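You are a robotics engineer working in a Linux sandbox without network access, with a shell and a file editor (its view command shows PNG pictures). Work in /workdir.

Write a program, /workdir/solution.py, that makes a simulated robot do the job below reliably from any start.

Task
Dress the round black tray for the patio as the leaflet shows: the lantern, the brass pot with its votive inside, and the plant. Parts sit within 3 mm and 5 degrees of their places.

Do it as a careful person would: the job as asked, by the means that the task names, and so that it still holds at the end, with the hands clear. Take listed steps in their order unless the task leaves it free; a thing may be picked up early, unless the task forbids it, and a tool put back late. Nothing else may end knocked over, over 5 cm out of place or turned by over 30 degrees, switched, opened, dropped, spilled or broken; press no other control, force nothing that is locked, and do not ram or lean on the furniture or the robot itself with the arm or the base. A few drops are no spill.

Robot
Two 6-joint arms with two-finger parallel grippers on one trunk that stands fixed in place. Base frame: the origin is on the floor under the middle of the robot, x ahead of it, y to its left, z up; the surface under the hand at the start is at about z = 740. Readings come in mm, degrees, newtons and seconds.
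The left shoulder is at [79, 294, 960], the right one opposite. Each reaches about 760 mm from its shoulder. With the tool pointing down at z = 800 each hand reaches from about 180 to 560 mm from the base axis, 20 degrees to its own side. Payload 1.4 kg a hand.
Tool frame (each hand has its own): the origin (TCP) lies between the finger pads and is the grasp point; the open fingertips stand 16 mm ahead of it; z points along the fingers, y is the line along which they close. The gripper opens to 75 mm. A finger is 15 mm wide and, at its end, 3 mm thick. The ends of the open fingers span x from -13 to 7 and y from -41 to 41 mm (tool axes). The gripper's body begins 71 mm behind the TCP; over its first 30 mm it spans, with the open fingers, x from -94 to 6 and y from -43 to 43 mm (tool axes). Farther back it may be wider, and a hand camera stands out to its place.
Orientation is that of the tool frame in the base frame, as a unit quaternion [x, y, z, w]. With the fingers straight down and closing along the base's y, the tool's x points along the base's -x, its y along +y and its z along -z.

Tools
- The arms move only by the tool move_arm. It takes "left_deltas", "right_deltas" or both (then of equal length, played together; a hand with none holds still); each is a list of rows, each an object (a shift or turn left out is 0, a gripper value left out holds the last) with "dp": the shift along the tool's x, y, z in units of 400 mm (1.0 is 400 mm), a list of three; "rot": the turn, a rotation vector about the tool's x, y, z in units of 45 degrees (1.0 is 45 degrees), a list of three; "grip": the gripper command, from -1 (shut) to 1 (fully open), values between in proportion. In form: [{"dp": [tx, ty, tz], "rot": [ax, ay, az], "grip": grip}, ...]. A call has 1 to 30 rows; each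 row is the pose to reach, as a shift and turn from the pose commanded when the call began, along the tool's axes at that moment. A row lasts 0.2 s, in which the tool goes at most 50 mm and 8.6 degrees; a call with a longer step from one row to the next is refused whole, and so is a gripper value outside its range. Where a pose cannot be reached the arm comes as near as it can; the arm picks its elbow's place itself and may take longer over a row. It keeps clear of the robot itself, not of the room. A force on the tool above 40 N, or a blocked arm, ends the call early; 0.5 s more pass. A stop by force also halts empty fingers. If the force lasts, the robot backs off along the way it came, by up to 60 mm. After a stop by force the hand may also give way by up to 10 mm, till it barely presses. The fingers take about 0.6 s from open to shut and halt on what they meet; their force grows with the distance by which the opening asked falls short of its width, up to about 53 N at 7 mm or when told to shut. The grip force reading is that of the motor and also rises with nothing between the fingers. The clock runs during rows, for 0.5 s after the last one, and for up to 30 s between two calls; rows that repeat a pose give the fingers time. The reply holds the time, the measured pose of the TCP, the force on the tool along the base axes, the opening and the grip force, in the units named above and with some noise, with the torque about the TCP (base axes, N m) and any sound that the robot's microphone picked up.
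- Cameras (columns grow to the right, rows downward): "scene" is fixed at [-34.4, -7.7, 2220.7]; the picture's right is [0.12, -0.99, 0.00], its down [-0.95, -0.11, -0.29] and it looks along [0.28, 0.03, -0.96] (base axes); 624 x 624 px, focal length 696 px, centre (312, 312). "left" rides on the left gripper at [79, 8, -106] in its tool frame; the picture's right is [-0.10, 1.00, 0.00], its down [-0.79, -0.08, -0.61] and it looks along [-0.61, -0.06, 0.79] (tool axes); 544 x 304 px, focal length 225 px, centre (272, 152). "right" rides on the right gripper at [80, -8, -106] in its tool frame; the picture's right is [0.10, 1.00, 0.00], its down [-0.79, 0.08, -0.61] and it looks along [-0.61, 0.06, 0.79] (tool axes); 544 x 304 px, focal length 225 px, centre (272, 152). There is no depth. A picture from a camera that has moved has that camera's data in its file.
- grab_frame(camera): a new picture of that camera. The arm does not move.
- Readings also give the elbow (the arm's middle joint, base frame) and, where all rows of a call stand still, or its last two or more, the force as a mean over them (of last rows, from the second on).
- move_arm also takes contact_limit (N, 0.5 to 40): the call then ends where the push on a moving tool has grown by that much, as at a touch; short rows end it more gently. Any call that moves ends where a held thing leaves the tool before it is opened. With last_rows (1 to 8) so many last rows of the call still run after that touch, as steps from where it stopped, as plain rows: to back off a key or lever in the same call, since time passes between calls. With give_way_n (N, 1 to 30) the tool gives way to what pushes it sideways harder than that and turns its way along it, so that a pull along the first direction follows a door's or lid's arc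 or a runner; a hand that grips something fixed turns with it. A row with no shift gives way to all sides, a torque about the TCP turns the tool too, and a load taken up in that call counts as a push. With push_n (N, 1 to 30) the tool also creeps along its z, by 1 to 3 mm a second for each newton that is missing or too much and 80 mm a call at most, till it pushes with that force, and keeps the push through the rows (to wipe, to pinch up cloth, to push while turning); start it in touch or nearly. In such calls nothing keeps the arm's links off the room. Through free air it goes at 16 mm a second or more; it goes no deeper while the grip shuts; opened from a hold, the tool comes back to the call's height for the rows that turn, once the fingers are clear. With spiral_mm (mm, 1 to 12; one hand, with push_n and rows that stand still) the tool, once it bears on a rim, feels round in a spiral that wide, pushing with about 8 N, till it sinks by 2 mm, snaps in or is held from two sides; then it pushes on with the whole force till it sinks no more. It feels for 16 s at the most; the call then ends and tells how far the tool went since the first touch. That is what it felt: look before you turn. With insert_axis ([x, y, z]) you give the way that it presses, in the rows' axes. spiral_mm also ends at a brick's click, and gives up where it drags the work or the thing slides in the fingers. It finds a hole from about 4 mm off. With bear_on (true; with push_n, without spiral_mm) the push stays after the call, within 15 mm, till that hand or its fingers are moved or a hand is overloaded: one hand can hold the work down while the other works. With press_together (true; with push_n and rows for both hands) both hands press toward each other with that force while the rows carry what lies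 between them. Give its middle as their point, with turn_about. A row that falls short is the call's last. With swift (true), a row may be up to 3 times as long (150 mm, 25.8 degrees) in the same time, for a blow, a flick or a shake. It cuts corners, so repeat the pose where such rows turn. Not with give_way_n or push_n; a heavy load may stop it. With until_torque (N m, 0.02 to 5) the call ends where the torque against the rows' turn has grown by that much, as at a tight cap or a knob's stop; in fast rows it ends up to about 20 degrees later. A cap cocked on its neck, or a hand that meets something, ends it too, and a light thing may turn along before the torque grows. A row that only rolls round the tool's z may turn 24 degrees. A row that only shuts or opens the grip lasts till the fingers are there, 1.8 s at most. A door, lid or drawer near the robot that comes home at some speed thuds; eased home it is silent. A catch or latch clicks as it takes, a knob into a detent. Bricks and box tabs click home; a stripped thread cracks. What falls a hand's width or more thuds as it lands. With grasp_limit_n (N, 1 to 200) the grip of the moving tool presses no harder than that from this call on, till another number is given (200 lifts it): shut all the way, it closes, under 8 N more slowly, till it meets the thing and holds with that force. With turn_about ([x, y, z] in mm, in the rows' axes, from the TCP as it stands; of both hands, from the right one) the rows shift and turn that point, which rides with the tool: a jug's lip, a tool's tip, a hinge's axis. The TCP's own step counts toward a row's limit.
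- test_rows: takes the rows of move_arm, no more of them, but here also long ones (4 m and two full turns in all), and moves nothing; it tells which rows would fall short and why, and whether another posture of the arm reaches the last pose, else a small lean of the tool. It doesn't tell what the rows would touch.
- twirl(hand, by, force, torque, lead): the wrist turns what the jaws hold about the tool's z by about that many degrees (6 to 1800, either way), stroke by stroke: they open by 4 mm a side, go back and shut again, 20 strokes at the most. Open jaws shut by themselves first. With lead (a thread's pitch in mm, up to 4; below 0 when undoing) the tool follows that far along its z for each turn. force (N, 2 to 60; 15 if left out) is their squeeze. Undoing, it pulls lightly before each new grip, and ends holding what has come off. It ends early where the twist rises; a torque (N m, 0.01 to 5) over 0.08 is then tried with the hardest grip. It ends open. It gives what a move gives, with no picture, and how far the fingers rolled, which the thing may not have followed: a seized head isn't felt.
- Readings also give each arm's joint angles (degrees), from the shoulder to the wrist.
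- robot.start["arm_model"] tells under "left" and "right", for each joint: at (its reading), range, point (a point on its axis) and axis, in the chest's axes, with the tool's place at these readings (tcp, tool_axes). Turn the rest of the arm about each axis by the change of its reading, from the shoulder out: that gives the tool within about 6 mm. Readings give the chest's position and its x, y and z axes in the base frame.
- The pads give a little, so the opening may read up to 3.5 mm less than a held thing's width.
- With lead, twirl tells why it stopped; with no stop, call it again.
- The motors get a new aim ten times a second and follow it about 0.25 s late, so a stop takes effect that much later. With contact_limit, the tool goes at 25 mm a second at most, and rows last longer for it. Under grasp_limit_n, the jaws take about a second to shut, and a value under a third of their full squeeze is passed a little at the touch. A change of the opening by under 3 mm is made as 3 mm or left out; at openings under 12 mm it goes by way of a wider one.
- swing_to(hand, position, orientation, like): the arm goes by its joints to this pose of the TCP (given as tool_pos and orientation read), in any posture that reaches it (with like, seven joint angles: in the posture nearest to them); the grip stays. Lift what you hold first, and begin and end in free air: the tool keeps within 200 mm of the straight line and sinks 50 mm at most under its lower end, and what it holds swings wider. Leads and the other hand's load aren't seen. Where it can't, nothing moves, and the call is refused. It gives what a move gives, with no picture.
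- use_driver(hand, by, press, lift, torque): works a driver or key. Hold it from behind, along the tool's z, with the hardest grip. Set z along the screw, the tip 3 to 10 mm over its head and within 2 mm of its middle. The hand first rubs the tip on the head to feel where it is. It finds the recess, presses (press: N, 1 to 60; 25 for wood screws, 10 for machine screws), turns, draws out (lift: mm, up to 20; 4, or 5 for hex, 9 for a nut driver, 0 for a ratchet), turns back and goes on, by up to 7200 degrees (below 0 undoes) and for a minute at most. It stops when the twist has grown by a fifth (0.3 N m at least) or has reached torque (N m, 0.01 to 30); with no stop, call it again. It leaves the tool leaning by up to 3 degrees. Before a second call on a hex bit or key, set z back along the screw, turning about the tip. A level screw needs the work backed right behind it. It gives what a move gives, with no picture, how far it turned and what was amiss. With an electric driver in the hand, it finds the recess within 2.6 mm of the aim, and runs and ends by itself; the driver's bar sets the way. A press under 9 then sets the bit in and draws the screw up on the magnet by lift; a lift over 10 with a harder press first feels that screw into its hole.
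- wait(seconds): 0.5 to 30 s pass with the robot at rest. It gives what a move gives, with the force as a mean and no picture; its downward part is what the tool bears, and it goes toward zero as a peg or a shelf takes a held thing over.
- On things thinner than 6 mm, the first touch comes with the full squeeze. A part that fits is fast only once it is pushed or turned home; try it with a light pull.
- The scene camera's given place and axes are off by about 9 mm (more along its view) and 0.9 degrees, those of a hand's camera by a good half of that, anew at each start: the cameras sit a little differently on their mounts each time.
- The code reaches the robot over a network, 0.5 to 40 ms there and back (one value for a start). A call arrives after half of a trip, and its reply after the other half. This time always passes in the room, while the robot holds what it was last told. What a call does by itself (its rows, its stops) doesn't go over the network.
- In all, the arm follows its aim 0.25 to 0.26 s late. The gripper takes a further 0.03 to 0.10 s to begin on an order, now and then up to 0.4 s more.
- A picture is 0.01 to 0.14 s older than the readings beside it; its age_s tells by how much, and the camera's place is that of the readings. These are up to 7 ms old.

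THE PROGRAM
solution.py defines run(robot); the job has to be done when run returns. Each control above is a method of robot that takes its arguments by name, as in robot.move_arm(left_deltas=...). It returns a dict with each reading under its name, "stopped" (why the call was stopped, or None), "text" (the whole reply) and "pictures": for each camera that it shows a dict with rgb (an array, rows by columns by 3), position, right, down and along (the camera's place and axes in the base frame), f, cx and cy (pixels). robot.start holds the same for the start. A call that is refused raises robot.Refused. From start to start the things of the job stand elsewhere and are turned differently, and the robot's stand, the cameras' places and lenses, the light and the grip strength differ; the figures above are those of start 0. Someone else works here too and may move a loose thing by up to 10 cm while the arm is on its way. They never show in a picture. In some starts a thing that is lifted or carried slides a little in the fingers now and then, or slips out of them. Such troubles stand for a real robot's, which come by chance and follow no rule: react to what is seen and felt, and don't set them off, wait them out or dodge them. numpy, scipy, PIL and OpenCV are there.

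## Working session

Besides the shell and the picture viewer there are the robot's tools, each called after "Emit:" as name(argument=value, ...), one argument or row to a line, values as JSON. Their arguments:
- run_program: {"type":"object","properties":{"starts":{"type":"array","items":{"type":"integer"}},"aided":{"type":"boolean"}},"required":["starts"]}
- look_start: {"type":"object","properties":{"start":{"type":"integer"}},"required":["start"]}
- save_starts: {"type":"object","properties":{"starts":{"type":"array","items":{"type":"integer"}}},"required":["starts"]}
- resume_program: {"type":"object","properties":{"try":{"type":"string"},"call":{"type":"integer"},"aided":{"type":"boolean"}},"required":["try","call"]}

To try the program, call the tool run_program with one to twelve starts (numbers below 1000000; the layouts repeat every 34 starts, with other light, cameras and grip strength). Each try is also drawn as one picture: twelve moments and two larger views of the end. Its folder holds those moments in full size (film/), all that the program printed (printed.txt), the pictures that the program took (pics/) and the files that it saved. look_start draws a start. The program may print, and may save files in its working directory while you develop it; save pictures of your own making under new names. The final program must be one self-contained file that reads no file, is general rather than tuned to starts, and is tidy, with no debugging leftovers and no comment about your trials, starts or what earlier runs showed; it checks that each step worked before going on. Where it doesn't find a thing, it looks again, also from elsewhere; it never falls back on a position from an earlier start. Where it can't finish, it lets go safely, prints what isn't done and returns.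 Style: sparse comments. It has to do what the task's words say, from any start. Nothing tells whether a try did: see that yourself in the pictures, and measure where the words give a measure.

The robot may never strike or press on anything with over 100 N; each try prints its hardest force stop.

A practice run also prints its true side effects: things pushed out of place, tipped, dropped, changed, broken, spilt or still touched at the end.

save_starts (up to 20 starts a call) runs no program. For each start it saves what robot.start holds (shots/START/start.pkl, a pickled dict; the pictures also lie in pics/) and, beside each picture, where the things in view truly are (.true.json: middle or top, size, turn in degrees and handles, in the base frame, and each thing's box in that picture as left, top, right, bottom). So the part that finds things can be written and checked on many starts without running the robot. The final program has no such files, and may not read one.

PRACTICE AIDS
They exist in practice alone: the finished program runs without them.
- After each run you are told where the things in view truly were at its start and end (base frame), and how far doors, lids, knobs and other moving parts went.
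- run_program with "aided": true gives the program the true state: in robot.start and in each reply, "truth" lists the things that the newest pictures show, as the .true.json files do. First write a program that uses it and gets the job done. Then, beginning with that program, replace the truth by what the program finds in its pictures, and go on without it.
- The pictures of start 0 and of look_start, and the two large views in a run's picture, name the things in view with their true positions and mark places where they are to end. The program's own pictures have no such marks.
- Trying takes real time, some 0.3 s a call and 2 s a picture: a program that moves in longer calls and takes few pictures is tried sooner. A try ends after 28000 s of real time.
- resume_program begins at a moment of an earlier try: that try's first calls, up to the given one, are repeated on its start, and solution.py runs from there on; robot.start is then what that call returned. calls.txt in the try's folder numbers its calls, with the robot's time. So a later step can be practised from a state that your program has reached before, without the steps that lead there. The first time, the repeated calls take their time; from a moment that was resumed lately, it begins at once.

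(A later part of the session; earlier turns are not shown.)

```bash
cd /workdir; cat src/g_hands.py
```

```text
# ---------------------------------------------------------------- handling

AROUND = spin(Z, np.arange(0, 360, 10) * RAD)


class Hold:
    """A way to hold a thing: tool poses in its frame, each with a cost, to be turned about its axis."""

    def __init__(self, grasps, width, depth, newtons, least=None, spare=26):
        self.grasps, self.width, self.depth, self.newtons = grasps, width, depth, newtons
        self.least, self.opening = least or max(width - 6, 1), min(width + spare, OPEN)


def upright_hold(wall, width, tips, top, newtons, blind=0.):
    """By a wall of this radius, or with 0 across the middle, from the height of the tips up to the top.

    blind: the cost of the flattest grasps, if they leave little of the thing in the camera's view.
    """
    grasps = []
    for pitch, side in itertools.product(np.array([-35, -25, -15, 0, 8, 16, 24, 32, 40, 48]) * RAD, (1, -1) if wall else (0,)):
        T = spin(Y, np.pi - pitch)
        pad = carry(T, subdivide(FINGER[:7] * [1, 0, 1], 1))
        lift = tips - pad[:, Z].min()
        inside = pad[pad[:, Z] + lift < top, X]
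        middle = (inside.min() + inside.max()) / 2 + .37 * (top - tips) * max(pitch, 0) if wall else carry(T, np.array([[-1., 0, 7]]))[0, X]
        grasps.append((shift(-middle, side * wall, lift) @ T, ((pitch - 13 * RAD) / (30 * RAD)) ** 2 + blind * (pitch > 36 * RAD)))
    return Hold(grasps, width, top - tips, newtons)


def slanted(height, slant, deep=6):
    """A grasp across the axis, with the fingers at this angle to it."""
    return shift(z=height) @ spin(Y, np.pi - slant * RAD) @ shift(1, 0, -deep)


def lying_hold(height, width, newtons):
    slants = 42, 48, 54, 62, 75, 90, 110, 126, 135
    return Hold([(slanted(height, side * slant, 7), 0) for slant in slants for side in (1, -1)], width, 30, newtons, spare=22)


HOLDS = {'planter': upright_hold(53.7, 5.2, 80.5, 97, 200), 'pot': upright_hold(50.5, 4, 38, 61.5, 200),
         'sleeve': upright_hold(51.1, 5.8, 124, 149.5, 200, 6), 'lantern base': upright_hold(0, 56.4, 10.5, 27.5, 35),
         'votive': upright_hold(0, 40, 21, 43.5, 20), 'candle': upright_hold(0, 46, 52, 90, 25),
         'pot lid': upright_hold(0, 16, 29, 44.5, 35), 'lantern lid': upright_hold(0, 22, 27.5, 42.5, 35),
         'sprig': Hold([(slanted(70 + slant / 3, slant), (slant - 48) / 16) for slant in (48, 55, 62, 69, 76)], 37, 34, 8, 27, 27)}
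BY_LEAVES = Hold([(slanted(height + 6 * (slant < 50), side * slant), abs(slant - 90) / 40 + abs(height - 100) / 4)
                  for height in (100, 112) for slant in (90, 70, 110, 56, 130, 48, 42, 37, 141) for side in (1, -1)], 37, 34, 8, 27, 27)
BY_STEM = Hold([(slanted(max(height - less, 9), side * slant, 8), 1 + abs(slant - 90) / 40 + less / 15) for less in (0, 18, 37)
                for height, slant in ((32, 90), (42, 108), (22, 72), (46, 122), (14, 55), (46, 134), (12, 45), (46, 145), (10, 36), (46, 157))
                if less < height for side in (1, -1)], 7, 16, 15, 2, 22)
ASKEW = Hold([(slanted(height, side * slant, deep) @ spin(Z, skew * RAD), dislike + abs(skew) / 6)
              for skew in (0, 12, -12, 24, -24, 42, -42) for height, deep, dislike in ((106, 8, 3), (102, 14, 4.5), (110, 15, 8), (118, 8, 15))
              for slant in (36, 42, 48, 55, 64, 78) for side in (1, -1)], 37, 30, 8, 22, 33)
TURNING = {'sprig': (BY_LEAVES, BY_STEM, ASKEW), 'votive': [lying_hold(24, 40, 20)], 'candle': [lying_hold(50, 46, 25)]}


class Seat:
    """Where a part belongs: on its host, so far down inside a rim, and to be brought in from so high.

    root: the seat on the tray that it stands over.
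    """

    def __init__(self, host, offset, depth=0., clear=0., root=None, leeway=.6):
        self.host, self.offset, self.depth, self.hover = host, np.array(offset), depth, max(clear + 14, depth + 32)
        self.root, self.leeway = root or self, leeway + .7 * bool(depth)

    def spot(self):
        return self.host.spot() + (self.host.pose()[:3, :3] @ self.offset if self.host.name == 'planter' else self.offset)

    def target(self):
        """The spot to aim at: within its play, toward where the plan has it."""
        off = (self.root.spot() - self.spot()) * [1, 1, 0]
        return self.spot() + off / max(1.4, norm(off))

    def holds(self, sprig):
        return sprig.T is not None and norm(sprig.spot() - self.spot()) < 6 and sprig.tilt() < 10 * RAD

    def miss(self, thing):
        """How far a thing is beside and above its seat."""
        off = thing.spot() - self.spot()
        dbg('over', thing.name, off, thing.tilt() / RAD)
        return norm(off[:2]), off[Z]


class Hands(Planner):
    """Picking parts up and setting them down."""

    def __init__(self, robot):
        super().__init__(robot)
        self.seats, self.placed, self.failed_grasps = {}, {}, []

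    def vanished(self):
        """The loose parts that have shown not to be where they were."""
        return [part for part in map(self.parts.get, self.seats) if part.missed and not part.holder and part not in self.placed]

    def go(self, arm, goal, opening=None, level=TABLE):
        """While a part may stand anywhere, moves pass above its height."""
        hang = arm.tool()[Z, 3] - arm.held.spot()[Z] if arm.held else 16
        super().go(arm, goal, opening, max([level] + [TABLE + part.shape.height + hang + 20 for part in self.vanished()]))

    def stack(self, seat):
        """The parts that have been placed over the same spot of the tray, from the bottom up."""
        return [thing for thing, its in self.placed.items() if its.root is seat.root]

    def sighted(self, view, thing, least=.5):
        fit = view.fits.get(thing)
        if thing in self.sprigs and (not fit or fit.count < 28):
            return self.leafy(view, thing)
        return bool(fit and fit.likeness > least)

    @staticmethod
    def backed(tools, way, up=UP):
        """Tool poses drawn back this far, as near to a direction as the plane of the fingers allows."""
        across = tools[..., :3, 1]
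        return pose(tools[..., :3, :3], tools[..., :3, 3] + way * unit(up - across * (across @ up)[..., None]))

    @staticmethod
    def way_in(thing):
        """The direction that the fingers come from: along the axis of a thing that is held by its wall."""
        return UP if thing.name in TURNING else thing.pose()[:3, 2]

    def headroom(self, thing):
        """How far a part has to rise to come out of its seat, if it is in there."""
        seat = self.seats.get(thing.name)
        if not (seat and seat.depth and seat.host.T is not None):
            return 0
        off = thing.spot() - seat.spot()
        return np.clip(seat.hover - off[Z], 0, seat.hover) if norm(off[:2]) < 30 else 0

    def stand_cost(self, arm, tools, rise, opening, thing, up=UP, extra=0., limit=None):
        """How awkward it is to come down to each of these tool poses. After setbacks, chance has a say.

        With a limit, only the best pose is sought, and only if it costs less than that.
        """
        q = arm.solve(self.backed(tools, np.array([0, rise / 2, rise])[:, None, None], up))
        least = np.where(within(q, 2 * RAD).all(0) & (tools[:, Z, Z] < .1), self.strain(q[0]) + .7 * self.strain(q[2]), np.inf)
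        least += extra + .7 * min(self.setbacks, 3) * (self.random.random(len(least)) + self.random.random())
        order, cost = np.argsort(least)[:np.isfinite(least).sum()], np.full(len(least), np.inf)
        order = order[(carry(tools[order], hand_dots(opening))[..., Z] - HAND_RADII).min(1) > TABLE]
        for k in np.split(order, range(40, len(order), 40)) if len(order) else ():
            if limit is not None and least[k[0]] + .2 > min(limit, cost.min()):
                break
            room = self.clearance(arm, q[:, k], opening, [thing], TABLE, True).min(0)
            cost[k] = least[k] + np.where(room > 1.5, np.maximum(1 - room / 20, 0) ** 2 * 5, np.inf)
        return cost

    def take_cost(self, arm, thing, hold, grasp, limit=None):
        """How awkward a grasp is from each side, counting also what would hide the thing from the camera, and past failures."""
        tools, rise = thing.pose() @ AROUND @ grasp, max(hold.depth + 25, self.headroom(thing))
        sight = carry(tools, np.outer([.25, .4, .55, .7, .85], arm.lens()[:3, 3]))
        hidden = np.min([shape.distance(carry(inverse(T), sight)) for shape, T in self.bodies([thing])], (0, 2)) < 3
        failures = sum((norm((tools - T)[:, :3, 3], axis=1) < 25) & (norm((tools - T)[:, :3, :3], axis=(1, 2)) < .45) for T in self.failed_grasps)
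        return self.stand_cost(arm, tools, rise, hold.opening, thing, self.way_in(thing), 4. * hidden + 3. * failures, limit)

    def seat_cost(self, arm, thing, seat, grasp):
        hold = HOLDS[thing.name]
        tools = shift(*seat.spot()) @ AROUND @ grasp
        unsteady = 3 * np.nan_to_num(np.maximum(1 - (arm.solve(tools)[:, 2] - STRETCHED) / (35 * RAD), 0)) ** 2
        return tools, self.stand_cost(arm, tools, max(seat.hover, hold.depth + 12), hold.width + 10, thing, extra=unsteady)

    def choose(self, thing, seat, arms):
        """The cost, arm and grasp of the best way to take a thing that also suits its seat, if it has one."""
        hold, options = HOLDS[thing.name], [(np.inf, None, None)]
        for arm, (grasp, dislike) in itertools.product(arms, hold.grasps):
            cost = self.take_cost(arm, thing, hold, grasp) + dislike
            if seat and np.isfinite(cost).any():
                leaving = self.seat_cost(arm, thing, seat, grasp)[1]
                cost += 1.5 * (np.tile(leaving.reshape(4, -1).min(0), 4) if thing is self.planter else leaving.min())
            options.append((cost.min(), arm, AROUND[cost.argmin()] @ grasp))
        cost, arm, grasp = min(options, key=lambda option: option[0])
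        dbg('choose', thing.name, arm and arm.name, cost, 'pitch', arm and np.arccos(-grasp[2, 2]) / RAD)
        return cost, arm, grasp

    def way_out(self, arm):
        """The shift that takes the gripped thing off its place: up, unless something hangs over it."""
        if arm.held not in self.sprigs or arm.held.tilt() < 45 * RAD:
            return UP * (45 if arm.held in self.sprigs else max(self.headroom(arm.held), 24))
        inward = unit((arm.shoulder - arm.held.spot()) * [1, 1, 0]) * np.interp(arm.q[2] - STRETCHED, (10 * RAD, 25 * RAD), (12, 0))
        ways = np.vstack([30 * UP + inward, circle(75, 8, np.arange(0, 360, 20) * RAD)])
        q = np.nan_to_num([arm.solve(shift(*share * ways.T) @ arm.tool()) for share in (.2, .4, .6, .8, 1)])
        room = np.where(within(q).all(0), self.clearance(arm, q, floor=TABLE - 30), -99)
        return ways[0 if room[-1, 0] > min(8, room[0, 0] + 5) else np.argmax(np.minimum(room, 25).mean(0) + room.min(0))]

    def take(self, arm, thing, hold, grasp):
        """Grips a thing and lifts it, making sure at each stage that it is still there."""
        start, up = thing.pose(), self.way_in(thing)
        socketed = thing in self.sprigs and thing.tilt() < 8 * RAD

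        def goal():
            return (upright(thing.pose()) if socketed else thing.pose()) @ grasp

        def mind_others():
            for other in self.vanished():
                if other is not thing and self.setbacks < 5:
                    raise Trouble(f'the {other.name} is not where it was')

        def confirm(least):
            if not self.sighted(self.look(arm, thing), thing, least - .03 * self.setbacks) or norm(thing.spot() - start[:3, 3]) > 20:
                thing.missed += 1
                raise Trouble(f'the {thing.name} is not where it was')
            mind_others()

        mind_others()
        self.failed_grasps.append(goal())
        self.park(self.other(arm))
        self.go(arm, arm.solve(self.backed(goal(), hold.depth + 25, up)), hold.opening)
        arm.hold = hold
        for way in (hold.depth + 4, 0):
            confirm(.45)
            arm.glide(self.backed(goal(), way, up), 3.)
        thing.shaded = True
        for allowed in (1.5, 2.5, 3.5, 5) if socketed else (4, 5, 6, 7 + self.setbacks):
            confirm(.35)
            dbg('at grasp', gap(arm.tool(), goal()) / sigmas(1, 1))
            if norm(gap(arm.tool(), goal())[:3]) < allowed:
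                break
            arm.glide(goal(), touching=True)
        else:
            raise Trouble(f'the fingers are not around the {thing.name}')
        arm.grip(0, hold.newtons)
        dbg('gripped', thing.name, arm.width)
        tool = arm.tool()
        skew = np.cross(tool[:3, 1], thing.T[:3, 2]) * (tool[:3, 1] @ thing.T[:3, 2]) * (hold is ASKEW or socketed)
        thing.nudge(lever((thing.spot() - tool[:3, 3]) * (not socketed)) @ np.r_[0, 0, 0, skew])
        thing.loosen((2, 2, .7), np.array([1.5, 1.5, 3]) + abs(skew) / RAD / 3, tool[:3, 3])
        for below in self.stack(self.seats[thing.name]) if self.headroom(thing) else ():
            below.loosen((1.5, 1.5, 0))
        self.look(arm, thing)
        if not arm.grips():
            raise Trouble(f'the {thing.name} is not in the fingers')
        thing.hand_to(arm)
        arm.glide(shift(*self.way_out(arm)) @ arm.tool(), 3., touching=True)
        self.check_load(arm, .6, 2)
        self.failed_grasps.pop()
        dbg('lifted', thing.name, arm.width, gap(thing.T, inverse(grasp)) / sigmas(1, 1))

    def check_load(self, arm, mm, degrees, *others, eye=None):
        """Looks how the held thing lies in the fingers now."""
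        thing = arm.held
        thing.loosen((mm, mm, mm + .5), degrees)
        self.look(eye or arm, *others, thing)
        if not arm.grips() or thing.missed > 1:
            raise Trouble(f'the {thing.name} has slipped')
        for other in others:
            if other.missed > 1:
                raise Trouble(f'the {other.name} is not where it was')

    def aim(self, arm, tool, spot):
        """The tool pose near this one in which the held thing stands upright on a spot."""
        R = upright(tool @ arm.held.T)[:3, :3]
        if arm.held is self.planter:
            R = turn([0, 0, -wrap(np.arctan2(R[1, 0], R[0, 0]), np.pi / 2)]) @ R
        return pose(R, spot) @ inverse(arm.held.T)

    def approaches(self, arm, seat):
        """Tool poses for setting the held thing down, the best first."""
        tools, cost = self.seat_cost(arm, arm.held, seat, inverse(arm.held.T))
        cost += .1 * np.nan_to_num(abs(arm.solve(tools) - arm.q)[:, 5])
        if arm.held is self.planter and seat.leeway < 5:
            cost[np.arange(len(cost)) % 9 > 0] = np.inf
        if not np.isfinite(cost).any():
            raise Trouble(f'the {arm.held.name} cannot be brought to its place')
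        return tools[np.argsort(cost)[:np.isfinite(cost).sum()]]

    def second_opinion(self, arm, seat, bearings=(None,)):
        """Has the other hand look at the held part from the side. False if it finds no place to look from."""
        thing, watcher, seen = arm.held, self.other(arm), False
        for bearing in bearings:
            try:
                self.view_from(watcher, thing.spot() + [0, 0, 5], 190 + thing.shape.height / 2, 55,
                               bearing=bearing, row=80, through=[thing, *self.stack(seat)])
            except Trouble:
                continue
            self.check_load(arm, 1.5 * (not seen), 2 * (not seen), seat.host, eye=watcher)
            seat.miss(thing)  # dbg
            seen = True
        return seen

    def lower(self, arm, seat):
        """Brings the held part down on its seat, again and again until it sits right.

        The aim learns from misses: in the air (drift), on the seat's rim (shy) and inside it (lead).
        The other hand watches the foot of the tall sleeve all the way.
        """
        thing, tool, watcher, watched = arm.held, self.approaches(arm, seat)[0], self.other(arm), False
        drift, shy, lead = np.zeros((3, 3))

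        def move(height):
            above = thing.spot()[Z] - seat.spot()[Z]
            touching = min(height, above) < seat.depth + 1.5
            if touching and height > max(above, seat.depth):
                arm.glide(shift(z=height + 3 - above) @ arm.tool(), touching=True)
            spot = seat.target() - drift - (shy if height > 0 else lead)
            arm.glide(self.aim(arm, tool, spot + [0, 0, height]), touching=height < seat.depth + 1.5)
            for other in self.stack(seat) if touching else ():
                other.loosen((.8, .8, 0))
            self.check_load(arm, .2, .5, seat.host)
            if watched:
                self.check_load(arm, 0, 0, seat.host, eye=watcher)
            seat.miss(thing)  # dbg
            off = thing.spot() - seat.target() + shy * (height > 0)
            if height > seat.depth or not seat.depth:
                drift[:2] = np.clip(drift[:2] + .35 * np.clip(off[:2], -2, 2), -2.5, 2.5)
            elif off[Z] > seat.depth - 2.5:
                shy[:2] = np.clip(shy[:2] + .7 * off[:2] / max(norm(off[:2]), 1), -1.3, 1.3)
            elif height < 0:
                lead[:2] = np.clip(lead[:2] + .55 * np.clip(off[:2], -2, 2), -1.6, 1.6)
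            dbg('aim', drift[:2], shy[:2], lead[:2], level=2)
            return norm(off[:2]), off[Z]

        self.go(arm, arm.solve(shift(z=seat.hover) @ tool))
        self.check_load(arm, .3, .7, seat.host)
        for attempt in range(8):
            if seat.depth and attempt in {'pot lid': (0, 2, 4), 'sleeve': ()}.get(thing.name, (1, 3)):
                move(seat.hover)
                self.second_opinion(arm, seat)
                self.park(watcher)
            if attempt == 0 or seat.depth:
                move(seat.depth + 16)
            if thing.name == 'sleeve' and attempt % 2 == 0:
                watched = self.second_opinion(arm, seat, watcher.side * np.roll([165, 85], attempt // 2) * RAD)
            for more in (0, .3, .6, .9) if seat.depth else (1.5, 3):
                if move(seat.depth + 6)[0] < 1 + more:
                    break
            if seat.depth > 12 and move(seat.depth - 6)[1] > seat.depth - 2.5:
                continue
            beside, above = move(-1.5)
            leeway = seat.leeway + attempt * (.1 if seat.depth else .15)
            if above > 1.5 and beside < leeway:
                beside, above = move(-3)
            if beside < leeway and above < 3 and thing.tilt() < 3 * RAD:
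                return
        raise Trouble(f'the {thing.name} does not go into its place')

    def let_go(self, arm):
        """Opens the fingers and draws them clear."""
        thing, hold = arm.held, arm.hold
        if thing:
            thing.hand_to(None)
        arm.grip(min(hold.width + 13, OPEN) if thing else hold.opening)
        if thing:
            thing.loosen(1.5, 1.5)
        arm.hold = None
        arm.glide(self.backed(arm.tool(), hold.depth + 12, self.way_in(thing) if thing else UP), 4.)

    def sink(self, arm):
        """Lowers the held thing straight down, as far as there is room."""
        tools = shift(z=-np.arange(0, 240, 1.5)) @ arm.tool()
        q = arm.solve(tools)
        free = within(q, -RAD) & (self.clearance(arm, np.nan_to_num(q)) > -1)
        arm.glide(tools[max(free.argmin() - 1, 0)], touching=True)

    def free_spots(self, arm, thing, avoid=None):
        """Places on the table where a part has room to stand, the best first."""
        x, y = grid(np.arange(-60, 260, 40.), arm.side * np.arange(230, 480, 40.))
        spots = self.tray.spot() + np.c_[x, y, 0 * x]
        room = np.min([shape.distance(carry(inverse(T), spots + [0, 0, 10])) for shape, T in self.solids([thing])], 0) - thing.shape.radius
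        worth = np.minimum(room, 70) - .05 * norm(spots - thing.spot(), axis=1)
        if avoid:
            worth += .3 * np.minimum(norm(spots - avoid.spot(), axis=1), 300)
        order = np.argsort(-worth)
        return spots[order[room[order] > 12]]

    def set_aside(self, arm, avoid=None):
        """Stands the held part on a free stretch of the table. False if the arm cannot."""
        for spot in self.free_spots(arm, arm.held, avoid):
            seat = Seat(self.tray, spot - self.tray.spot(), leeway=10)
            if self.seat_cost(arm, arm.held, seat, inverse(arm.held.T))[1].min() < 9 + min(self.setbacks, 3):
                tool = self.approaches(arm, seat)[0]
                self.go(arm, arm.solve(self.aim(arm, tool, spot + [0, 0, 25])))
                self.check_load(arm, .5, 1)
                arm.glide(self.aim(arm, tool, spot - [0, 0, 2]), touching=True)
                thing = arm.held
                self.let_go(arm)
                self.rest(thing, self.tray, seat.spot, 100.)
                self.look(arm, thing)
                return True
        return False

    def beds(self, arm, thing):
        """Free places on the table to lay a thing, those from which it is easily set upright first, and their costs."""
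        x, y, heading = grid(np.arange(-120, 200, 40.), arm.side * np.arange(210, 460, 40.), np.arange(0, 360, 20) * RAD)
        beds = shift(*(self.tray.spot() + np.c_[x, y, 0 * x]).T) @ spin(Z, heading) @ thing.shape.on_side
        skin = carry(beds, thing.shape.skin)
        room = np.min([shape.distance(carry(inverse(T), skin)).min(1) for shape, T in self.solids([thing])], 0)
        beds, room = beds[room > 15], room[room > 15]
        grasp = HOLDS['sprig'].grasps[1][0] if thing in self.sprigs else TURNING.get(thing.name, [HOLDS[thing.name]])[0].grasps[2][0]
        cost = np.minimum(self.stand_cost(arm, beds @ grasp, 60, OPEN, thing), 10) + 3 * np.maximum(1 - room / 50, 0)
        return beds[np.argsort(cost)], np.sort(cost)

    def laying(self, arm, thing, hold, grasp, beds, costs, limit):
        """The cost and tool pose of the best way to lay a thing down with this grasp, or to let it go just over the table."""
        tools = (beds[:, None] @ AROUND[::2] @ grasp).reshape(-1, 4, 4)
        extra = costs.repeat(len(AROUND) // 2) + 4 * tools[:, Z, Y] ** 2
        for lift in 0, 10:
            cost = self.stand_cost(arm, shift(z=lift) @ tools, hold.depth + 20, hold.width + 14, thing, extra=extra + lift / 3, limit=limit)
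            if np.isfinite(cost).any():
                return cost.min(), shift(z=lift) @ tools[cost.argmin()]
        return np.inf, None

    def rearrangement(self, arm, thing):
        """The cost, hold and grasp of the best way to stand a part up, or to lay a thing out better, or at least nearer."""
        beds, costs = self.beds(arm, thing)
        upright = (shift(*self.free_spots(arm, thing)[:24].T)[:, None] @ AROUND[::2]).reshape(-1, 4, 4)
        best = np.inf, None, None
        for hold in TURNING.get(thing.name, [HOLDS[thing.name]]):
            for grasp, dislike in hold.grasps:
                if dislike > best[0]:
                    continue
                taking = self.take_cost(arm, thing, hold, grasp, best[0] - dislike) + dislike
                left = best[0] - taking.min() if np.isfinite(taking).any() else 0
                if left > 0:
                    putting = min(self.laying(arm, thing, hold, grasp, beds[:60], costs[:60], min(left, 12))[0], 12)
                    if thing not in self.sprigs:
                        putting = self.stand_cost(arm, upright @ grasp, 40, hold.opening, thing, limit=8).min(initial=putting + 8)
                    if putting < left:
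                        best = taking.min() + putting, hold, AROUND[taking.argmin()] @ grasp
        return best

    def lay_down(self, arm):
        """Lays the held thing on a free stretch of the table."""
        thing, grasp = arm.held, inverse(arm.held.T)
        grasp = spin(Z, -np.arctan2(-grasp[X, Y], grasp[Y, Y])) @ grasp
        beds, costs = self.beds(arm, thing)
        tool = self.laying(arm, thing, arm.hold, grasp, beds[:400], costs[:400], np.inf)[1]
        if tool is None:
            raise Trouble(f'there is no free place for the {thing.name}')
        swings = arm.hold is BY_STEM  # the leaves may sink, and must not catch on anything
        self.go(arm, arm.solve(shift(z=25) @ tool), level=TABLE + 150 * swings)
        self.check_load(arm, 1, 2)
        self.sink(arm)
        self.let_go(arm)
        thing.loosen((8, 8, 3), (2, 2, 3))
        self.look(arm, thing)

    def put_down(self, arm, avoid=None):
        if self.headroom(arm.held) > 10:
            arm.glide(shift(z=self.headroom(arm.held)) @ arm.tool(), 3., touching=True)
        if arm.held not in self.sprigs and self.set_aside(arm, avoid):
            return
        if arm.held.name not in TURNING:
            raise Trouble(f'there is no free place for the {arm.held.name}')
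        self.lay_down(arm)
```

```bash
cd /workdir; cat src/i_job.py
```

```text
# ---------------------------------------------------------------- the job

FLOOR = 5.
PLAN = (7.7, -84.7), (-76.7, 35.8), (69.9, 48.3)  # the leaflet's plant, pot and lantern, from the tray's middle
SWEEP = (660, 110, 30), (630, 380, 25), (440, 440, 5), (430, 240, 5), (270, 360, 0)
SPRIG_SWEEP = (340, -380, 38), (200, -490, 20), (120, -270, 15), (-20, -400, 5), (-90, -520, 0)
SEARCH_ORDER = 'leaflet', 'planter', 'sleeve', 'pot', 'lantern base', 'lantern lid', 'pot lid', 'candle', 'votive', 'block'


class Job(Gardener):
    """The leaflet's steps, each checked and tried again if it went wrong."""

    def __init__(self, robot):
        super().__init__(robot)
        tray, pot, base, sleeve = (self.parts[name] for name in ('tray', 'pot', 'lantern base', 'sleeve'))
        self.redos_left = 4
        right, front, back = (Seat(tray, (x, y, FLOOR)) for x, y in PLAN)
        self.seats = {'planter': right, 'pot': front, 'lantern base': back,
                      'votive': Seat(pot, (0, 0, 5), 7.5, 57, front), 'candle': Seat(base, (0, 0, 7), 20.5, 0, back),
                      'sleeve': Seat(base, (0, 0, 7), 8.5, 90, back),
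                      'pot lid': Seat(pot, (0, 0, 54.7), 7, 0, front), 'lantern lid': Seat(sleeve, (0, 0, 142.7), 7, 0, back)}

    def survey(self, arm, spots, distance=400, lowest=None, bearing=None, through=None):
        """Pictures of spots of the table, leaving out those that the camera cannot get to."""
        views = []
        for x, y, slant in spots:
            try:
                self.view_from(arm, np.array([x, y, TABLE]), distance, slant, row=78, bearing=bearing,
                               lowest=lowest or (940 if x < 500 else 990), through=through or self.known())
                views.append(self.look(arm))
            except Trouble as trouble:
                dbg('skipped view', x, y, trouble)
        return views

    def sweep(self, arm, jitter=0.):
        """Pictures of an arm's side of the table."""
        self.park(self.other(arm))
        spots = np.array(SWEEP) * [1, arm.side, 1] + [0, 40, 0]
        return self.survey(arm, spots + self.random.normal(size=spots.shape) * [jitter, jitter, 0], 400 - jitter)

    def calibrate(self, arm):
        """Looks at the tray from several sides."""
        self.park(self.other(arm))
        views = []
        for slant, twist in (20, 0), (10, 55), (28, -50), (5, -20), (35, 20), (15, 80):
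            spot = np.array([400, 45 + 40 * arm.side, TABLE]) if self.tray.T is None else self.tray.spot()
            self.view_from(arm, spot, 370, slant, twist=twist * arm.side * RAD, row=95, lowest=975, through=self.known())
            views.append(self.look(arm, *[self.tray] * (self.tray.T is not None)))
            if self.tray.T is None:
                self.find(self.tray, views[-1:])
            if sum(self.sighted(view, self.tray) for view in views) == 3:
                self.learn_wood(views)
                return views
        self.tray.T = None
        raise Trouble('the tray was not found')

    def explore(self):
        views = []
        for arm in self.arms:
            views += self.calibrate(arm)[:1] + self.sweep(arm)
        for more in (True, True, False):
            for name in SEARCH_ORDER:
                if self.parts[name].T is None:
                    self.find(self.parts[name], views)
            if all(part.T is not None for part in self.parts.values()) or not more:
                break
            views = self.sweep(self.right, 40) + self.sweep(self.left, 40)
        if self.leaflet.T is None:
            raise Trouble('the leaflet was not found')
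        self.square_up(views)
        self.spot_sprigs()

    def loose_sprigs(self):
        return [sprig for sprig in self.sprigs if sprig not in self.placed]

    def spot_sprigs(self):
        """Finds the loose sprigs anew, also behind the leaflet and, after setbacks, on the tray."""
        arm, jitter = self.right, 12 * min(self.setbacks, 4)
        for either in self.arms:
            self.rise(either)
        self.park(self.left)
        views = []
        for spot, slant, distance, bearing in ((100, -200), 50, 300, -100), ((70, -230), 35, 260, -135):
            x, y = (self.leaflet.T @ [*spot, 0, 1])[:2] + self.random.normal(size=2) * jitter / 2
            views += self.survey(arm, [(x, y, slant)], distance + 20, 900, bearing * RAD)
        spots = np.array(SPRIG_SWEEP + ((0, -60, 15), (-60, -200, 10)) * (self.setbacks > 1), float)
        spots[:, :2] += self.tray.spot()[:2] + self.random.normal(size=(len(spots), 2)) * jitter
        views += self.survey(arm, spots, 335, 920)
        if self.block.T is None or self.block.missed > 1:
            self.find(self.block, views)
        self.find_sprigs(views, self.loose_sprigs())

    def nearest_arm(self, spot):
        return min(self.arms, key=lambda arm: norm((arm.shoulder - spot) * [0, 1, 0] + [0, 30, 0]))

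    def rise(self, arm):
        """Lifts a hand straight up, above all that may stand where it is not expected."""
        height = TABLE + 200 - arm.tool()[Z, 3]
        if height > 0:
            self.go(arm, self.raised(arm, arm.q, height))

    def end_views(self, thing):
        """Pictures of a lying part from above and from both its ends, which tell its top from its bottom."""
        x, y, _ = thing.middle()
        arm, heading = self.nearest_arm(thing.spot()), np.arctan2(thing.T[Y, Z], thing.T[X, Z])
        self.park(self.other(arm))
        return [view for slant, end in ((45, 0), (45, np.pi), (10, 0))
                for view in self.survey(arm, [(x, y, slant)], 170 + thing.shape.height, TABLE + 60, heading + end, [thing, self.tray])]

    def search(self, thing):
        """Looks for a lost part: around where it last was, then over the whole table."""
        last, thing.T = None if thing.T is None else thing.spot(), None
        seat = self.seats.get(thing.name)

        def spotted(views, near=None):
            if seat and seat.depth and seat.host in self.placed and self.find(thing, views, seat.spot()[Z] + 2, seat.spot(), 30, lean=3):
                return True
            levels = (TABLE, near), (TABLE + FLOOR, self.tray.spot())
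            if any(self.find(thing, views, *level) for level in levels):
                return True
            for z, around in levels if thing.shape.on_side is not None else ():
                if self.find(thing, views, z, around, lying=True):
                    middle = thing.middle()
                    return self.find(thing, self.end_views(thing) + views[-2:], z, middle, lying=True)
            return len(views) > 4 and self.find(thing, views, TABLE + 9, near, lean=8)

        for arm in self.arms:
            self.rise(arm)
        if last is not None:
            arm, views = self.nearest_arm(last), []
            self.park(self.other(arm))
            for dx, dy in (0, 0), (70, 70), (-70, -70), (70, -70), (-70, 70):
                views += self.survey(arm, [(last[X] + dx, last[Y] + dy, 5)], 330, 940)
                if len(views) > 1 and spotted(views, last):
                    return
        views = []
        for arm in self.arms:
            views += self.sweep(arm, 30) + self.survey(arm, [(*self.tray.spot()[:2], 10)])
        if not spotted(views):
            raise Trouble(f'the {thing.name} was not found')

    def inspect(self, thing, distance=210, times=None):
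        """Looks at a thing from close by, and finds a part again if it has gone."""
        is_sprig = thing in self.sprigs
        wanted = times or 1 + is_sprig
        for slant in 15, 32, 5, 40, 22:
            if thing.T is None or thing.missed > 1:
                if is_sprig:
                    break
                self.search(thing)
            spot = thing.middle() + UP * thing.shape.height / 2 * thing.T[Z, Z] * (not is_sprig)
            arm = self.nearest_arm(spot)
            self.park(self.other(arm))
            self.view_from(arm, spot, distance, slant, through=[thing, *self.sprigs])
            missed = thing.missed
            if self.sighted(self.look(arm, thing), thing):
                thing.missed, wanted = 0, wanted - 1
            else:
                thing.missed = max(thing.missed, missed + 1)
            if not wanted:
                return
        raise Trouble(f'the {thing.name} cannot be made out')

    def put_aside(self, thing, avoid):
        self.inspect(thing)
        _, arm, grasp = self.choose(thing, None, self.arms)
        if not arm:
            raise Trouble(f'the {thing.name} is out of reach')
        self.take(arm, thing, HOLDS[thing.name], grasp)
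        self.put_down(arm, avoid)

    def stand_up(self, thing):
        """Sets a part that has fallen over upright, after turning it on the table if need be."""
        for _ in range(3):
            if thing.tilt() < 45 * RAD:
                return
            (_, hold, grasp), arm = min(((self.rearrangement(arm, thing), arm) for arm in self.arms), key=lambda option: option[0][0])
            dbg('stand up', thing.name, arm.name, _, hold and np.arccos(-grasp[2, 2]) / RAD)
            if not hold:
                self.make_room(thing, lambda: any(self.rearrangement(arm, thing)[1] for arm in self.arms))
            else:
                self.take(arm, thing, hold, grasp)
                self.put_down(arm)
            self.inspect(thing)
        raise Trouble(f'the {thing.name} lies on its side')

    def make_room(self, thing, works):
        """Moves a neighbour without which taking a thing works, or else the thing itself, to a free place."""
        loose = [other for other in self.known() if other.name in self.seats and other not in self.placed]
        for other in sorted(loose, key=lambda other: norm(other.spot() - thing.spot()) or np.inf):
            if other is not thing:
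                T, other.T = other.T, None
                helps, other.T = norm(T[:3, 3] - thing.spot()) < 300 and works(), T
            if (other is thing or helps) and self.choose(other, None, self.arms)[1]:
                return self.put_aside(other, thing)
        raise Trouble(f'the {thing.name} is out of reach')

    def sits(self, arm, thing, seat):
        """Whether a part that has been let go shows in its place."""
        self.rest(thing, seat.host, seat.spot, 1. if seat.depth else 100.)
        views = [self.look(arm, seat.host, thing)]
        for slant in (0, 20):
            self.view_from(arm, thing.spot() + [0, 0, thing.shape.height], 300 - 50 * bool(seat.depth), slant, row=85, through=self.known())
            views.append(self.look(arm, seat.host, thing))
            if self.sighted(views[-1], thing):
                break
        seat.miss(thing)  # dbg
        off = thing.spot() - seat.target()
        twist = wrap(np.arctan2(thing.T[Y, X], thing.T[X, X]), np.pi / 2) if thing is self.planter else 0
        return (any(self.sighted(view, thing) for view in views) and norm(off[:2]) < (1.6 if seat.depth else 1.2) + .2 * self.setbacks
                and abs(off[Z]) < 2.5 and max(thing.tilt(), abs(twist)) < 2.5 * RAD)

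    def fit_part(self, name):
        thing, seat = self.parts[name], self.seats[name]
        if seat.host.missed and not self.covered(seat.host):
            self.inspect(seat.host, 210 + seat.host.shape.radius)
        self.inspect(thing)
        self.stand_up(thing)
        if not self.choose(thing, seat, self.arms)[1]:
            self.make_room(thing, lambda: self.choose(thing, seat, self.arms)[1])
            self.inspect(thing)
        _, arm, grasp = self.choose(thing, seat, self.arms)
        if not arm:
            raise Trouble(f'the {name} is out of reach')
        self.take(arm, thing, HOLDS[name], grasp)
        try:
            self.lower(arm, seat)
        finally:
            self.park(self.other(arm))
        self.let_go(arm)
        if not self.sits(arm, thing, seat):
            raise Trouble(f'the {name} is not in its place')
        self.placed[thing] = seat
        dbg('placed', name, [(other.name, round(norm((other.spot() - seat.root.spot())[:2]), 1)) for other in self.stack(seat)])

    def strayed(self, thing, limit=2.8):
        """Whether a part that has been placed is no longer where the plan has it."""
        if thing.T is None:
            return True
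        off = thing.spot() - self.placed[thing].root.spot()
        return thing not in self.sprigs and (norm(off[:2]) > limit or thing.tilt() > 4 * RAD)

    def undo_strays(self):
        """Frees the first part that has strayed of what stands over it, so that it is set anew."""
        planted = len(self.loose_sprigs()) < len(self.sprigs)
        for lowest, seat in self.placed.items():
            if lowest in self.sprigs or lowest is self.planter and planted or not self.redos_left:
                continue
            if lowest.missed > 2 and not self.covered(lowest):
                self.persist(self.inspect, lowest, 260)
            if self.strayed(lowest, 2.3 if self.redos_left > 2 else 2.8):
                dbg('UNSTACK', lowest.name)
                self.redos_left -= 1
                stack = self.stack(seat)
                for thing in stack[:stack.index(lowest):-1]:
                    del self.placed[thing]
                    self.persist(self.put_aside, thing, lowest)
                del self.placed[lowest]
                return

    def ready_sprig(self, arm, seat):
        """A sprig that lies well for planting. If none does, one is laid out anew.

        Those that stand in the block come last: pulling at them may jolt others off it.
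        """
        for turns_left in (2, 1, 0):
            if any(sprig.T is None or sprig.missed for sprig in self.loose_sprigs()):
                self.spot_sprigs()
            loose = [sprig for sprig in self.loose_sprigs() if sprig.T is not None]
            if not loose:
                raise Trouble('no more sprigs were found')
            for sprig in filter(seat.holds, loose):
                return sprig
            loose = [sprig for sprig in loose if sprig.tilt() > 8 * RAD or self.setbacks > 3] or loose
            cost, sprig = min(((self.choose(sprig, seat, [arm])[0], sprig) for sprig in loose), key=lambda option: option[0])
            if cost < 15 - 4 * turns_left + self.setbacks or not turns_left:
                break
            better, other = min(((self.rearrangement(arm, sprig)[0], sprig) for sprig in loose), key=lambda option: option[0])
            if not np.isfinite(better) or better > cost + 4:
                break
            self.inspect(other)
            _, hold, grasp = self.rearrangement(arm, other)
            dbg('rearrange', better, hold and hold.width, hold is ASKEW)
            if hold:
                self.take(arm, other, hold, grasp)
                self.lay_down(arm)
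                self.inspect(other, times=1)
        return sprig

    def fit_sprig(self, seat):
        arm, views = self.right, []
        sprig = self.ready_sprig(arm, seat)
        if not seat.holds(sprig):
            self.inspect(sprig)
            grasp = self.choose(sprig, seat, [arm])[2]
            if grasp is None:
                raise Trouble('no sprig is within reach')
            self.take(arm, sprig, HOLDS['sprig'], grasp)
            views.append(self.plant(arm, seat))
        if not (self.shows_planted(sprig, views) and seat.holds(sprig)):
            sprig.missed = 1
            raise Trouble('a sprig is not in its hole')
        self.socket(sprig, seat.spot())
        self.placed[sprig] = seat
        dbg('placed sprig')

    def free_hands(self):
        """Puts down what the hands hold and draws them back."""
        for arm, gently in itertools.product(self.arms, (True, True, False)):
            try:
                if arm.held and arm.grips() and gently:
                    self.put_down(arm)
                elif arm.hold:
                    if arm.held and arm.grips():
                        self.sink(arm)
                    if arm.held:
                        arm.held.missed = 1
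                    self.let_go(arm)
            except Trouble as trouble:
                dbg('TROUBLE in recovery', trouble)

    def persist(self, step, *arguments):
        """Tries a step until it has worked. Parts that have gone from their places are found first."""
        for self.setbacks in range(8):
            try:
                for part in self.vanished():
                    self.inspect(part)
                return step(*arguments)
            except (Trouble, ValueError) as trouble:
                dbg('TROUBLE', repr(trouble), trace=not isinstance(trouble, Trouble))
                last = trouble
                self.free_hands()
        raise last

    def fit_parts(self):
        while to_do := [name for name in self.seats if self.parts[name] not in self.placed]:
            self.persist(self.fit_part, to_do[0])
            self.undo_strays()

    def fit_sprigs(self):
        for sprig in self.loose_sprigs():
            sprig.missed = 1
        for seat in self.holes():
            if all(norm(seat.spot() - taken.spot()) > 20 for taken in self.placed.values()):
                self.persist(self.fit_sprig, seat)

    def review(self):
        """Looks over the finished tray. A sprig that does not show no longer counts as placed."""
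        views = []
        for arm in self.arms:
            self.park(self.other(arm))
            self.view_from(arm, self.tray.spot() + [0, 0, 90], 300, 10, row=95, through=self.known())
            views.append(self.look(arm, self.tray, self.parts['lantern lid'], self.parts['pot lid']))
        for sprig in self.sprigs:
            if sprig in self.placed and not self.shows_planted(sprig, views):
                del self.placed[sprig]
        dbg('review', [(thing.name, round(float(norm((thing.spot() - seat.root.spot())[:2])), 1), thing.missed) for thing, seat in self.placed.items()])

    def left_over(self):
        things = [self.parts[name] for name in self.seats] + self.sprigs
        return [thing.name for thing in things if thing not in self.placed or self.strayed(thing)]

    def dress(self):
        self.persist(self.explore)
        for last_round in False, True:
            self.fit_parts()
            self.fit_sprigs()
            self.persist(self.review)
            if last_round or not self.left_over():
                return
            self.undo_strays()

    def finish(self):
        for arm in self.arms:
            try:
                self.park(arm)
            except Trouble as trouble:
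                print(f'Not parked: {trouble}.')
        missing = self.left_over()
        print(f'Not in place: {", ".join(missing)}.' if missing else 'The tray is dressed.')


def run(robot):
    job = Job(robot)
    try:
        job.dress()
    except Exception as trouble:
        dbg('TROUBLE, the last', repr(trouble), trace=True)
        print(f'Stopped: {trouble}.')
        job.free_hands()
    job.finish()
```

```bash
cd /workdir; wc -l runs/056_start503/log.txt; sed -n 1,3p runs/056_start503/log.txt | cut -c1-200; grep -n -i "trouble" runs/056_start503/log.txt | cut -c1-200
```

```text
2441 runs/056_start503/log.txt
    [0] go right 1 [ 141.75 -528.1  1035.8 ] [-72.  -5.  95.  80.   0.   0.]
    [1] play r 18 q [-72.22  -4.59  94.68  80.18  -0.11  -0.3 ] err [-0.22  0.41 -0.32  0.18 -0.11 -0.3 ] way [-1  1 -1  1 -1  1]
    [1] go left 1 [ 264.62  170.6  1012.49] [-31.94  -8.81 104.26  72.59  -0.6   -5.35]
321:[115] TROUBLE Trouble('the pot is not in its place')
998:[453] TROUBLE Trouble('the right arm was stopped')
1376:[642] TROUBLE Trouble('the sprig has turned in the fingers')
1379:[643] TROUBLE in recovery the right arm was stopped
1382:[644] TROUBLE in recovery the right arm was stopped
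1711:[804] TROUBLE Trouble('the sprig has turned in the fingers')
1974:[923] TROUBLE Trouble('the sprig has turned in the fingers')
2057:[972] TROUBLE Trouble('the sprig cannot be brought to its place')
2095:[994] TROUBLE Trouble('the sprig cannot be brought to its place')
2326:[1104] TROUBLE Trouble('the sprig has turned in the fingers')
2366:[1130] TROUBLE Trouble('the sprig cannot be brought to its place')
2405:[1152] TROUBLE Trouble('the sprig cannot be brought to its place')
2415:[1158] TROUBLE, the last Trouble('the sprig cannot be brought to its place') Error Traceback (most recent call last):
2436:    raise Trouble(f'the {arm.held.name} cannot be brought to its place')
2437:prog.Trouble: the sprig cannot be brought to its place
```

```bash
cd /workdir; sed -n 1300,1400p runs/056_start503/log.txt | cut -c1-220
```

```text
[609] leafy [0.81 0.4  0.   0.26]
    [610] play r 14 q [-17.28  13.42 138.97 -19.42  -0.69   2.2 ] err [-0.15  0.13 -0.43  0.33  0.36 -0.04] way [ 1  1  1 -1 -1  1]
[611] look 264 right sprg:22/55 blok:129/69
[611]      | sprig true [ 427 -412  815] t4 y-73 err [17.7 -2.4 -0.9] t2.5
[611] leafy [0.85 0.73 0.   0.  ]
[611] at grasp [ 0.74 -2.47  0.59  0.12  0.01 -0.05]
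    [612] play r 5 q [-16.81  13.4  139.26 -20.22  -1.1    2.3 ] err [-0.1   0.16 -0.15 -0.48  0.19 -0.1 ] way [ 1 -1  1 -1 -1  1]
[613] look 265 right sprg:22/68 blok:125/70
[613]      | sprig true [ 427 -412  815] t4 y-73 err [17.6 -2.6 -0.9] t2.0
[613] leafy [0.89 0.76 0.   0.  ]
[613] at grasp [ 1.75 -1.28  1.08 -0.09 -0.45  0.08]
[616] gripped sprig 34.0
[617] look 266 right sprg:20/100 blok:125/72
[617]      | sprig true [ 427 -413  815] t3 y-72 err [17.  -3.3 -0.9] t1.0
    [618] play r 17 q [-16.98   5.74 134.58  -7.62  -0.99   2.2 ] err [-0.02  0.29 -0.41  0.33 -0.01 -0.05] way [ 0 -1 -1  1  0  0]
[619] look 267 right sprg:52/92 blok:50/100
[619]      | sprig true [ 428 -413  860] t2 y-72 err [17.2 -3.8 -0.9] t1.0
[619] lifted sprig 33.8 [ 2.35  2.21 -1.01 -0.6  -0.14  0.67]
    [619] go right 2 [ 321.87 -182.69  945.42] [ 12.08 -24.78 141.32  22.96  28.28 -27.48]
    [620] play r 26 q [ 12.08 -24.78 141.41  22.79  28.38 -27.3 ] err [-0.    0.01  0.1  -0.17  0.11  0.18] way [ 1 -1 -1  1  1 -1]
[621] look 268 right plar:92/91 sprg:52/63 leat:36/100 potd:81/46 pott:19/53
[621]      | planter true [ 346 -151  794] t0 y-90 err [ 6.2  0.4 -0.6] t0.2 | sprig true [ 310 -190  924] t2 y-3 err [13.8  9.  -0.6] t0.6
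    [621] go left 1 [311.9  -76.01 963.82] [-44.26  17.37  97.59  31.51 -25.93 -50.19]
    [623] play l 33 q [-44.4   17.6   97.23  31.82 -25.7  -50.2 ] err [-0.13  0.23 -0.37  0.31  0.23 -0.  ] way [-1  1 -1  1 -1  1]
[624] look 269 left plar:159/92 sprg:33/91 tray:31/81 land:43/44 leat:39/100 potd:52/100 lane:51/96 slee:62/53 blok:55/96
[624]      | planter true [ 346 -151  794] t0 y-90 err [ 6.2  0.4 -0.7] t0.2 | sprig true [ 311 -189  926] t2 y-2 err [7.  0.2 3.2] t2.0
[624] over sprig [ -8.71 -11.4   71.21] 2.02
    [624] go left 1 [279.22 -87.31 963.18] [-53.24   7.16 111.26  21.15  -9.07 -74.93]
    [625] play l 10 q [-53.3   7.3 111.4  21.   -9.1 -74.8] err [-0.05  0.14  0.14 -0.15 -0.03  0.13] way [-1 -1  1 -1  1 -1]
[626] look 270 left plar:170/85 sprg:36/94 tray:63/95 potd:90/88 leat:21/100 land:79/78 lane:41/98 slee:37/41 blok:75/100
[626]      | planter true [ 346 -151  794] t0 y-90 err [ 6.2  0.3 -0.7] t0.2 | sprig true [ 311 -189  926] t2 y-2 err [6.9 0.3 2.7] t2.0
[626] over sprig [ -8.84 -11.31  70.75] 2.01
    [626] go left 3 [ 249.92 -110.59  963.03] [-69.83  16.49  92.5   35.96  15.28 -30.07]
    [627] play l 22 q [-69.77  16.61  92.3   36.    15.17 -31.21] err [ 0.06  0.12 -0.2   0.04 -0.1  -1.14] way [-1  1  1 -1  1 -1]
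[628] look 271 left plar:169/95 sprg:36/100 tray:30/90 land:116/81 slee:52/54 blok:100/99
[628]      | planter true [ 346 -151  794] t0 y-90 err [ 6.1  0.3 -0.7] t0.2 | sprig true [ 311 -188  927] t2 y-2 err [ 7.1 -0.2  1.8] t2.1
[628] over sprig [ -8.43 -10.8   70.85] 2.09
[628] turned 1.9
    [629] play r 11 q [ 15.28 -20.7  142.91  18.01  25.19 -26.1 ] err [-0.03 -0.15  0.35  0.09  0.17 -0.14] way [ 1  1  1 -1 -1  1]
[630] look 272 left plar:165/93 sprg:34/62 tray:30/70 land:116/78 slee:52/58 blok:100/93
[630]      | planter true [ 346 -151  794] t0 y-90 err [ 6.1  0.4 -0.7] t0.2 | sprig true [ 315 -181  905] t1 y-2 err [5.9 0.5 1.7] t0.2
[630] over sprig [-7.1  -5.35 48.71] 0.23
[630] turned 1.86
    [631] play r 5 q [ 16.   -18.37 142.61  15.59  24.69 -25.6 ] err [-0.18  0.09 -0.21  0.33  0.22 -0.4 ] way [ 1  1 -1 -1 -1  1]
[632] look 273 left plar:168/94 sprg:34/56 tray:30/80 land:116/77 slee:52/56 blok:100/96
[632]      | planter true [ 346 -151  794] t0 y-90 err [ 6.1  0.4 -0.7] t0.2 | sprig true [ 321 -177  900] t1 y-2 err [6.7 1.  2.3] t0.9
[632] over sprig [-0.67 -1.58 44.29] 0.86
[632] turned 1.16
    [633] play r 5 q [ 15.75 -18.51 144.    13.51  25.33 -24.99] err [-0.04 -0.02 -0.22  0.28  0.13  0.14] way [-1 -1  1 -1  1  1]
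[634] moved sprig 0.38 0.65 [-1.79 10.64 -2.75 -0.28 -0.81 -2.36]
[634] look 274 left plar:165/90 sprg:34/65 tray:30/77 land:116/80 slee:52/52 blok:100/96
[634]      | planter true [ 346 -151  794] t0 y-90 err [ 6.1  0.4 -0.7] t0.2 | sprig true [ 321 -174  897] t1 y-2 err [ 7.4  0.7 12.9] t2.1
[634] over sprig [-0.77 -0.21 51.94] 2.14
[634] turned 1.1
    [635] play r 12 q [ 14.43 -17.97 149.48   1.48  28.91 -24.9 ] err [ 0.14 -1.62 -1.13 -1.65  1.73  0.13] way [-1  1  1 -1  1  0]
[636] look 275 left plar:174/86 sprg:15/7 tray:30/90 land:115/79 slee:52/52 blok:77/95
[636]      | planter true [ 346 -151  794] t0 y-90 err [ 6.   0.3 -0.7] t0.2 | sprig true [ 328 -170  892] t4 y-3 err [10.1  3.5 10.5] t4.5
[636] over sprig [14.98 11.57 44.7 ] 4.47
[636] turned 1.1
    [637] play r 8 q [ 14.29 -19.48 147.55   8.52  26.89 -25.3 ] err [ 0.02 -0.36  0.15 -0.6  -0.01 -0.19] way [-1 -1 -1  1 -1 -1]
[638] moved sprig 0.06 0.71 [-15.76   3.29  -2.78   1.01  -3.73  -8.95]
[638] look 276 left plar:170/86 sprg:34/71 tray:30/83 land:116/79 slee:52/58 blok:100/95
[638]      | planter true [ 346 -151  794] t0 y-90 err [ 6.   0.4 -0.7] t0.2 | sprig true [ 319 -180  893] t7 y-4 err [ 7.7  2.9 14.4] t8.2
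[638] over sprig [-7.52 -9.24 50.11] 8.21
[638] turned 9.88
    [639] play r 13 q [ 11.66 -21.51 156.05  -7.13  33.13 -22.5 ] err [-0.04 -0.49 -0.36 -0.53  1.    0.66] way [-1 -1  1 -1  1  1]
[640] look 277 left plar:171/83 sprg:34/3 tray:31/74 land:115/81 slee:52/58 blok:74/95
[640]      | planter true [ 346 -151  794] t0 y-90 err [ 5.9  0.4 -0.7] t0.2 | sprig true [ 320 -176  891] t10 y-5 err [ 9.7  4.3 13.7] t1.4
[640] over sprig [ 3.11  4.96 46.71] 1.45
[640] turned 9.87
    [641] play r 5 q [ 11.7  -21.22 156.06  -7.32  32.9  -22.7 ] err [-0.04 -0.31 -0.36 -0.9   1.07  0.66] way [ 0  1  1  1 -1 -1]
[642] moved sprig 0.09 0.73 [-18.38   1.68   0.28  -0.61  -4.05 -13.29]
[642] look 278 left plar:171/83 sprg:26/73 tray:31/81 land:116/81 slee:52/56 blok:74/96
[642]      | planter true [ 346 -151  794] t0 y-90 err [ 5.9  0.4 -0.7] t0.2 | sprig true [ 321 -176  891] t10 y-5 err [ 8.2  2.9 13.3] t12.2
[642] over sprig [-7.25 -9.41 47.83] 12.16
[642] turned 22.77
[642] TROUBLE Trouble('the sprig has turned in the fingers')
    [642] go right 2 [ 239.81 -315.51  787.34] [ -3.71  26.65 128.2   45.61   0.22  -4.22]
[643] CUT right stopped in row 19 (right hand): the force on the tool passed its limit at 40 N (the readings are from after the stop); the commanded pose is now the measured one []
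[643] TROUBLE in recovery the right arm was stopped
    [643] go right 1 [ 239.81 -315.51  787.34] [ -3.72  26.65 128.21  45.62   0.21  -4.21]
[644] CUT right stopped in row 9 (right hand): the force on the tool passed its limit at 40 N (the readings are from after the stop); the commanded pose is now the measured one []
[644] TROUBLE in recovery the right arm was stopped
    [645] play r 15 q [  7.27   1.52 130.13  18.11  12.48   0.5 ] err [-0.35 -1.55 -2.19 -5.    1.21  0.38] way [ 0  1  1 -1  0  0]
    [647] play r 13 q [  6.31   0.15 125.52  31.09  11.9   -1.2 ] err [ 0.49  0.81  1.01  0.09 -0.76 -0.24] way [-1 -1 -1  1  1 -1]
    [647] go right 1 [ 368.38 -233.08  940.27] [  6.28  -2.64 117.79  41.61  11.91  -1.23]
    [648] play r 6 q [  6.07  -3.   117.88  41.59  11.89  -1.2 ] err [-0.21 -0.36  0.1  -0.02 -0.02  0.02] way [ 0 -1 -1  1  0  0]
    [648] go left 2 [ 143.22  518.46 1035.66] [72. -5. 95. 80.  0.  0.]
    [650] play l 33 q [71.61 -5.   95.3  79.49  0.21 -0.2 ] err [-0.39  0.    0.3  -0.51  0.21 -0.2 ] way [ 1 -1  1  1 -1  1]
    [650] go right 3 [ 598.75 -274.66  902.77] [ -0.38  45.05  61.63  55.34  24.17 -88.74]
    [652] play r 32 q [ -0.52  45.49  61.61  55.51  24.4  -89.3 ] err [-0.14  0.44 -0.02  0.18  0.23 -0.56] way [-1  1  1 -1  1 -1]
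[653] look 279 right leat:88/59 tray:29/93 plar:56/11 lane:21/100
    [653] go right 1 [ 544.79 -262.07  931.71] [  6.68  33.95  72.99  54.18   6.81 -63.26]
    [654] play r 10 q [  6.62  34.01  72.97  54.27   6.61 -63.2 ] err [-0.06  0.06 -0.02  0.09 -0.2   0.06] way [ 1 -1  1  1 -1  1]
[655] moved planter 0.06 0.61 [-16.75  -8.04  -1.88   3.52  -8.86   7.42]
[655] look 280 right tray:32/84 leat:46/57 plar:102/61 lane:17/100
    [655] go right 1 [ 573.94 -365.85  922.58] [  1.96  46.35  58.79  54.79 -21.06 -39.44]
    [656] play r 11 q [  1.97  46.63  58.32  55.01 -21.   -39.4 ] err [ 0.01  0.28 -0.47  0.22  0.05  0.04] way [-1  1 -1  1 -1  1]
[657] look 281 right leat:32/91
    [657] go right 1 [ 500.86 -469.3   941.18] [ -8.84  38.98  68.59  62.58 -23.06 -66.05]
    [658] play r 9 q [ -8.86  39.19  67.87  63.18 -23.09 -66.1 ] err [-0.03  0.22 -0.72  0.6  -0.03 -0.05] way [-1 -1  1  1 -1 -1]
```

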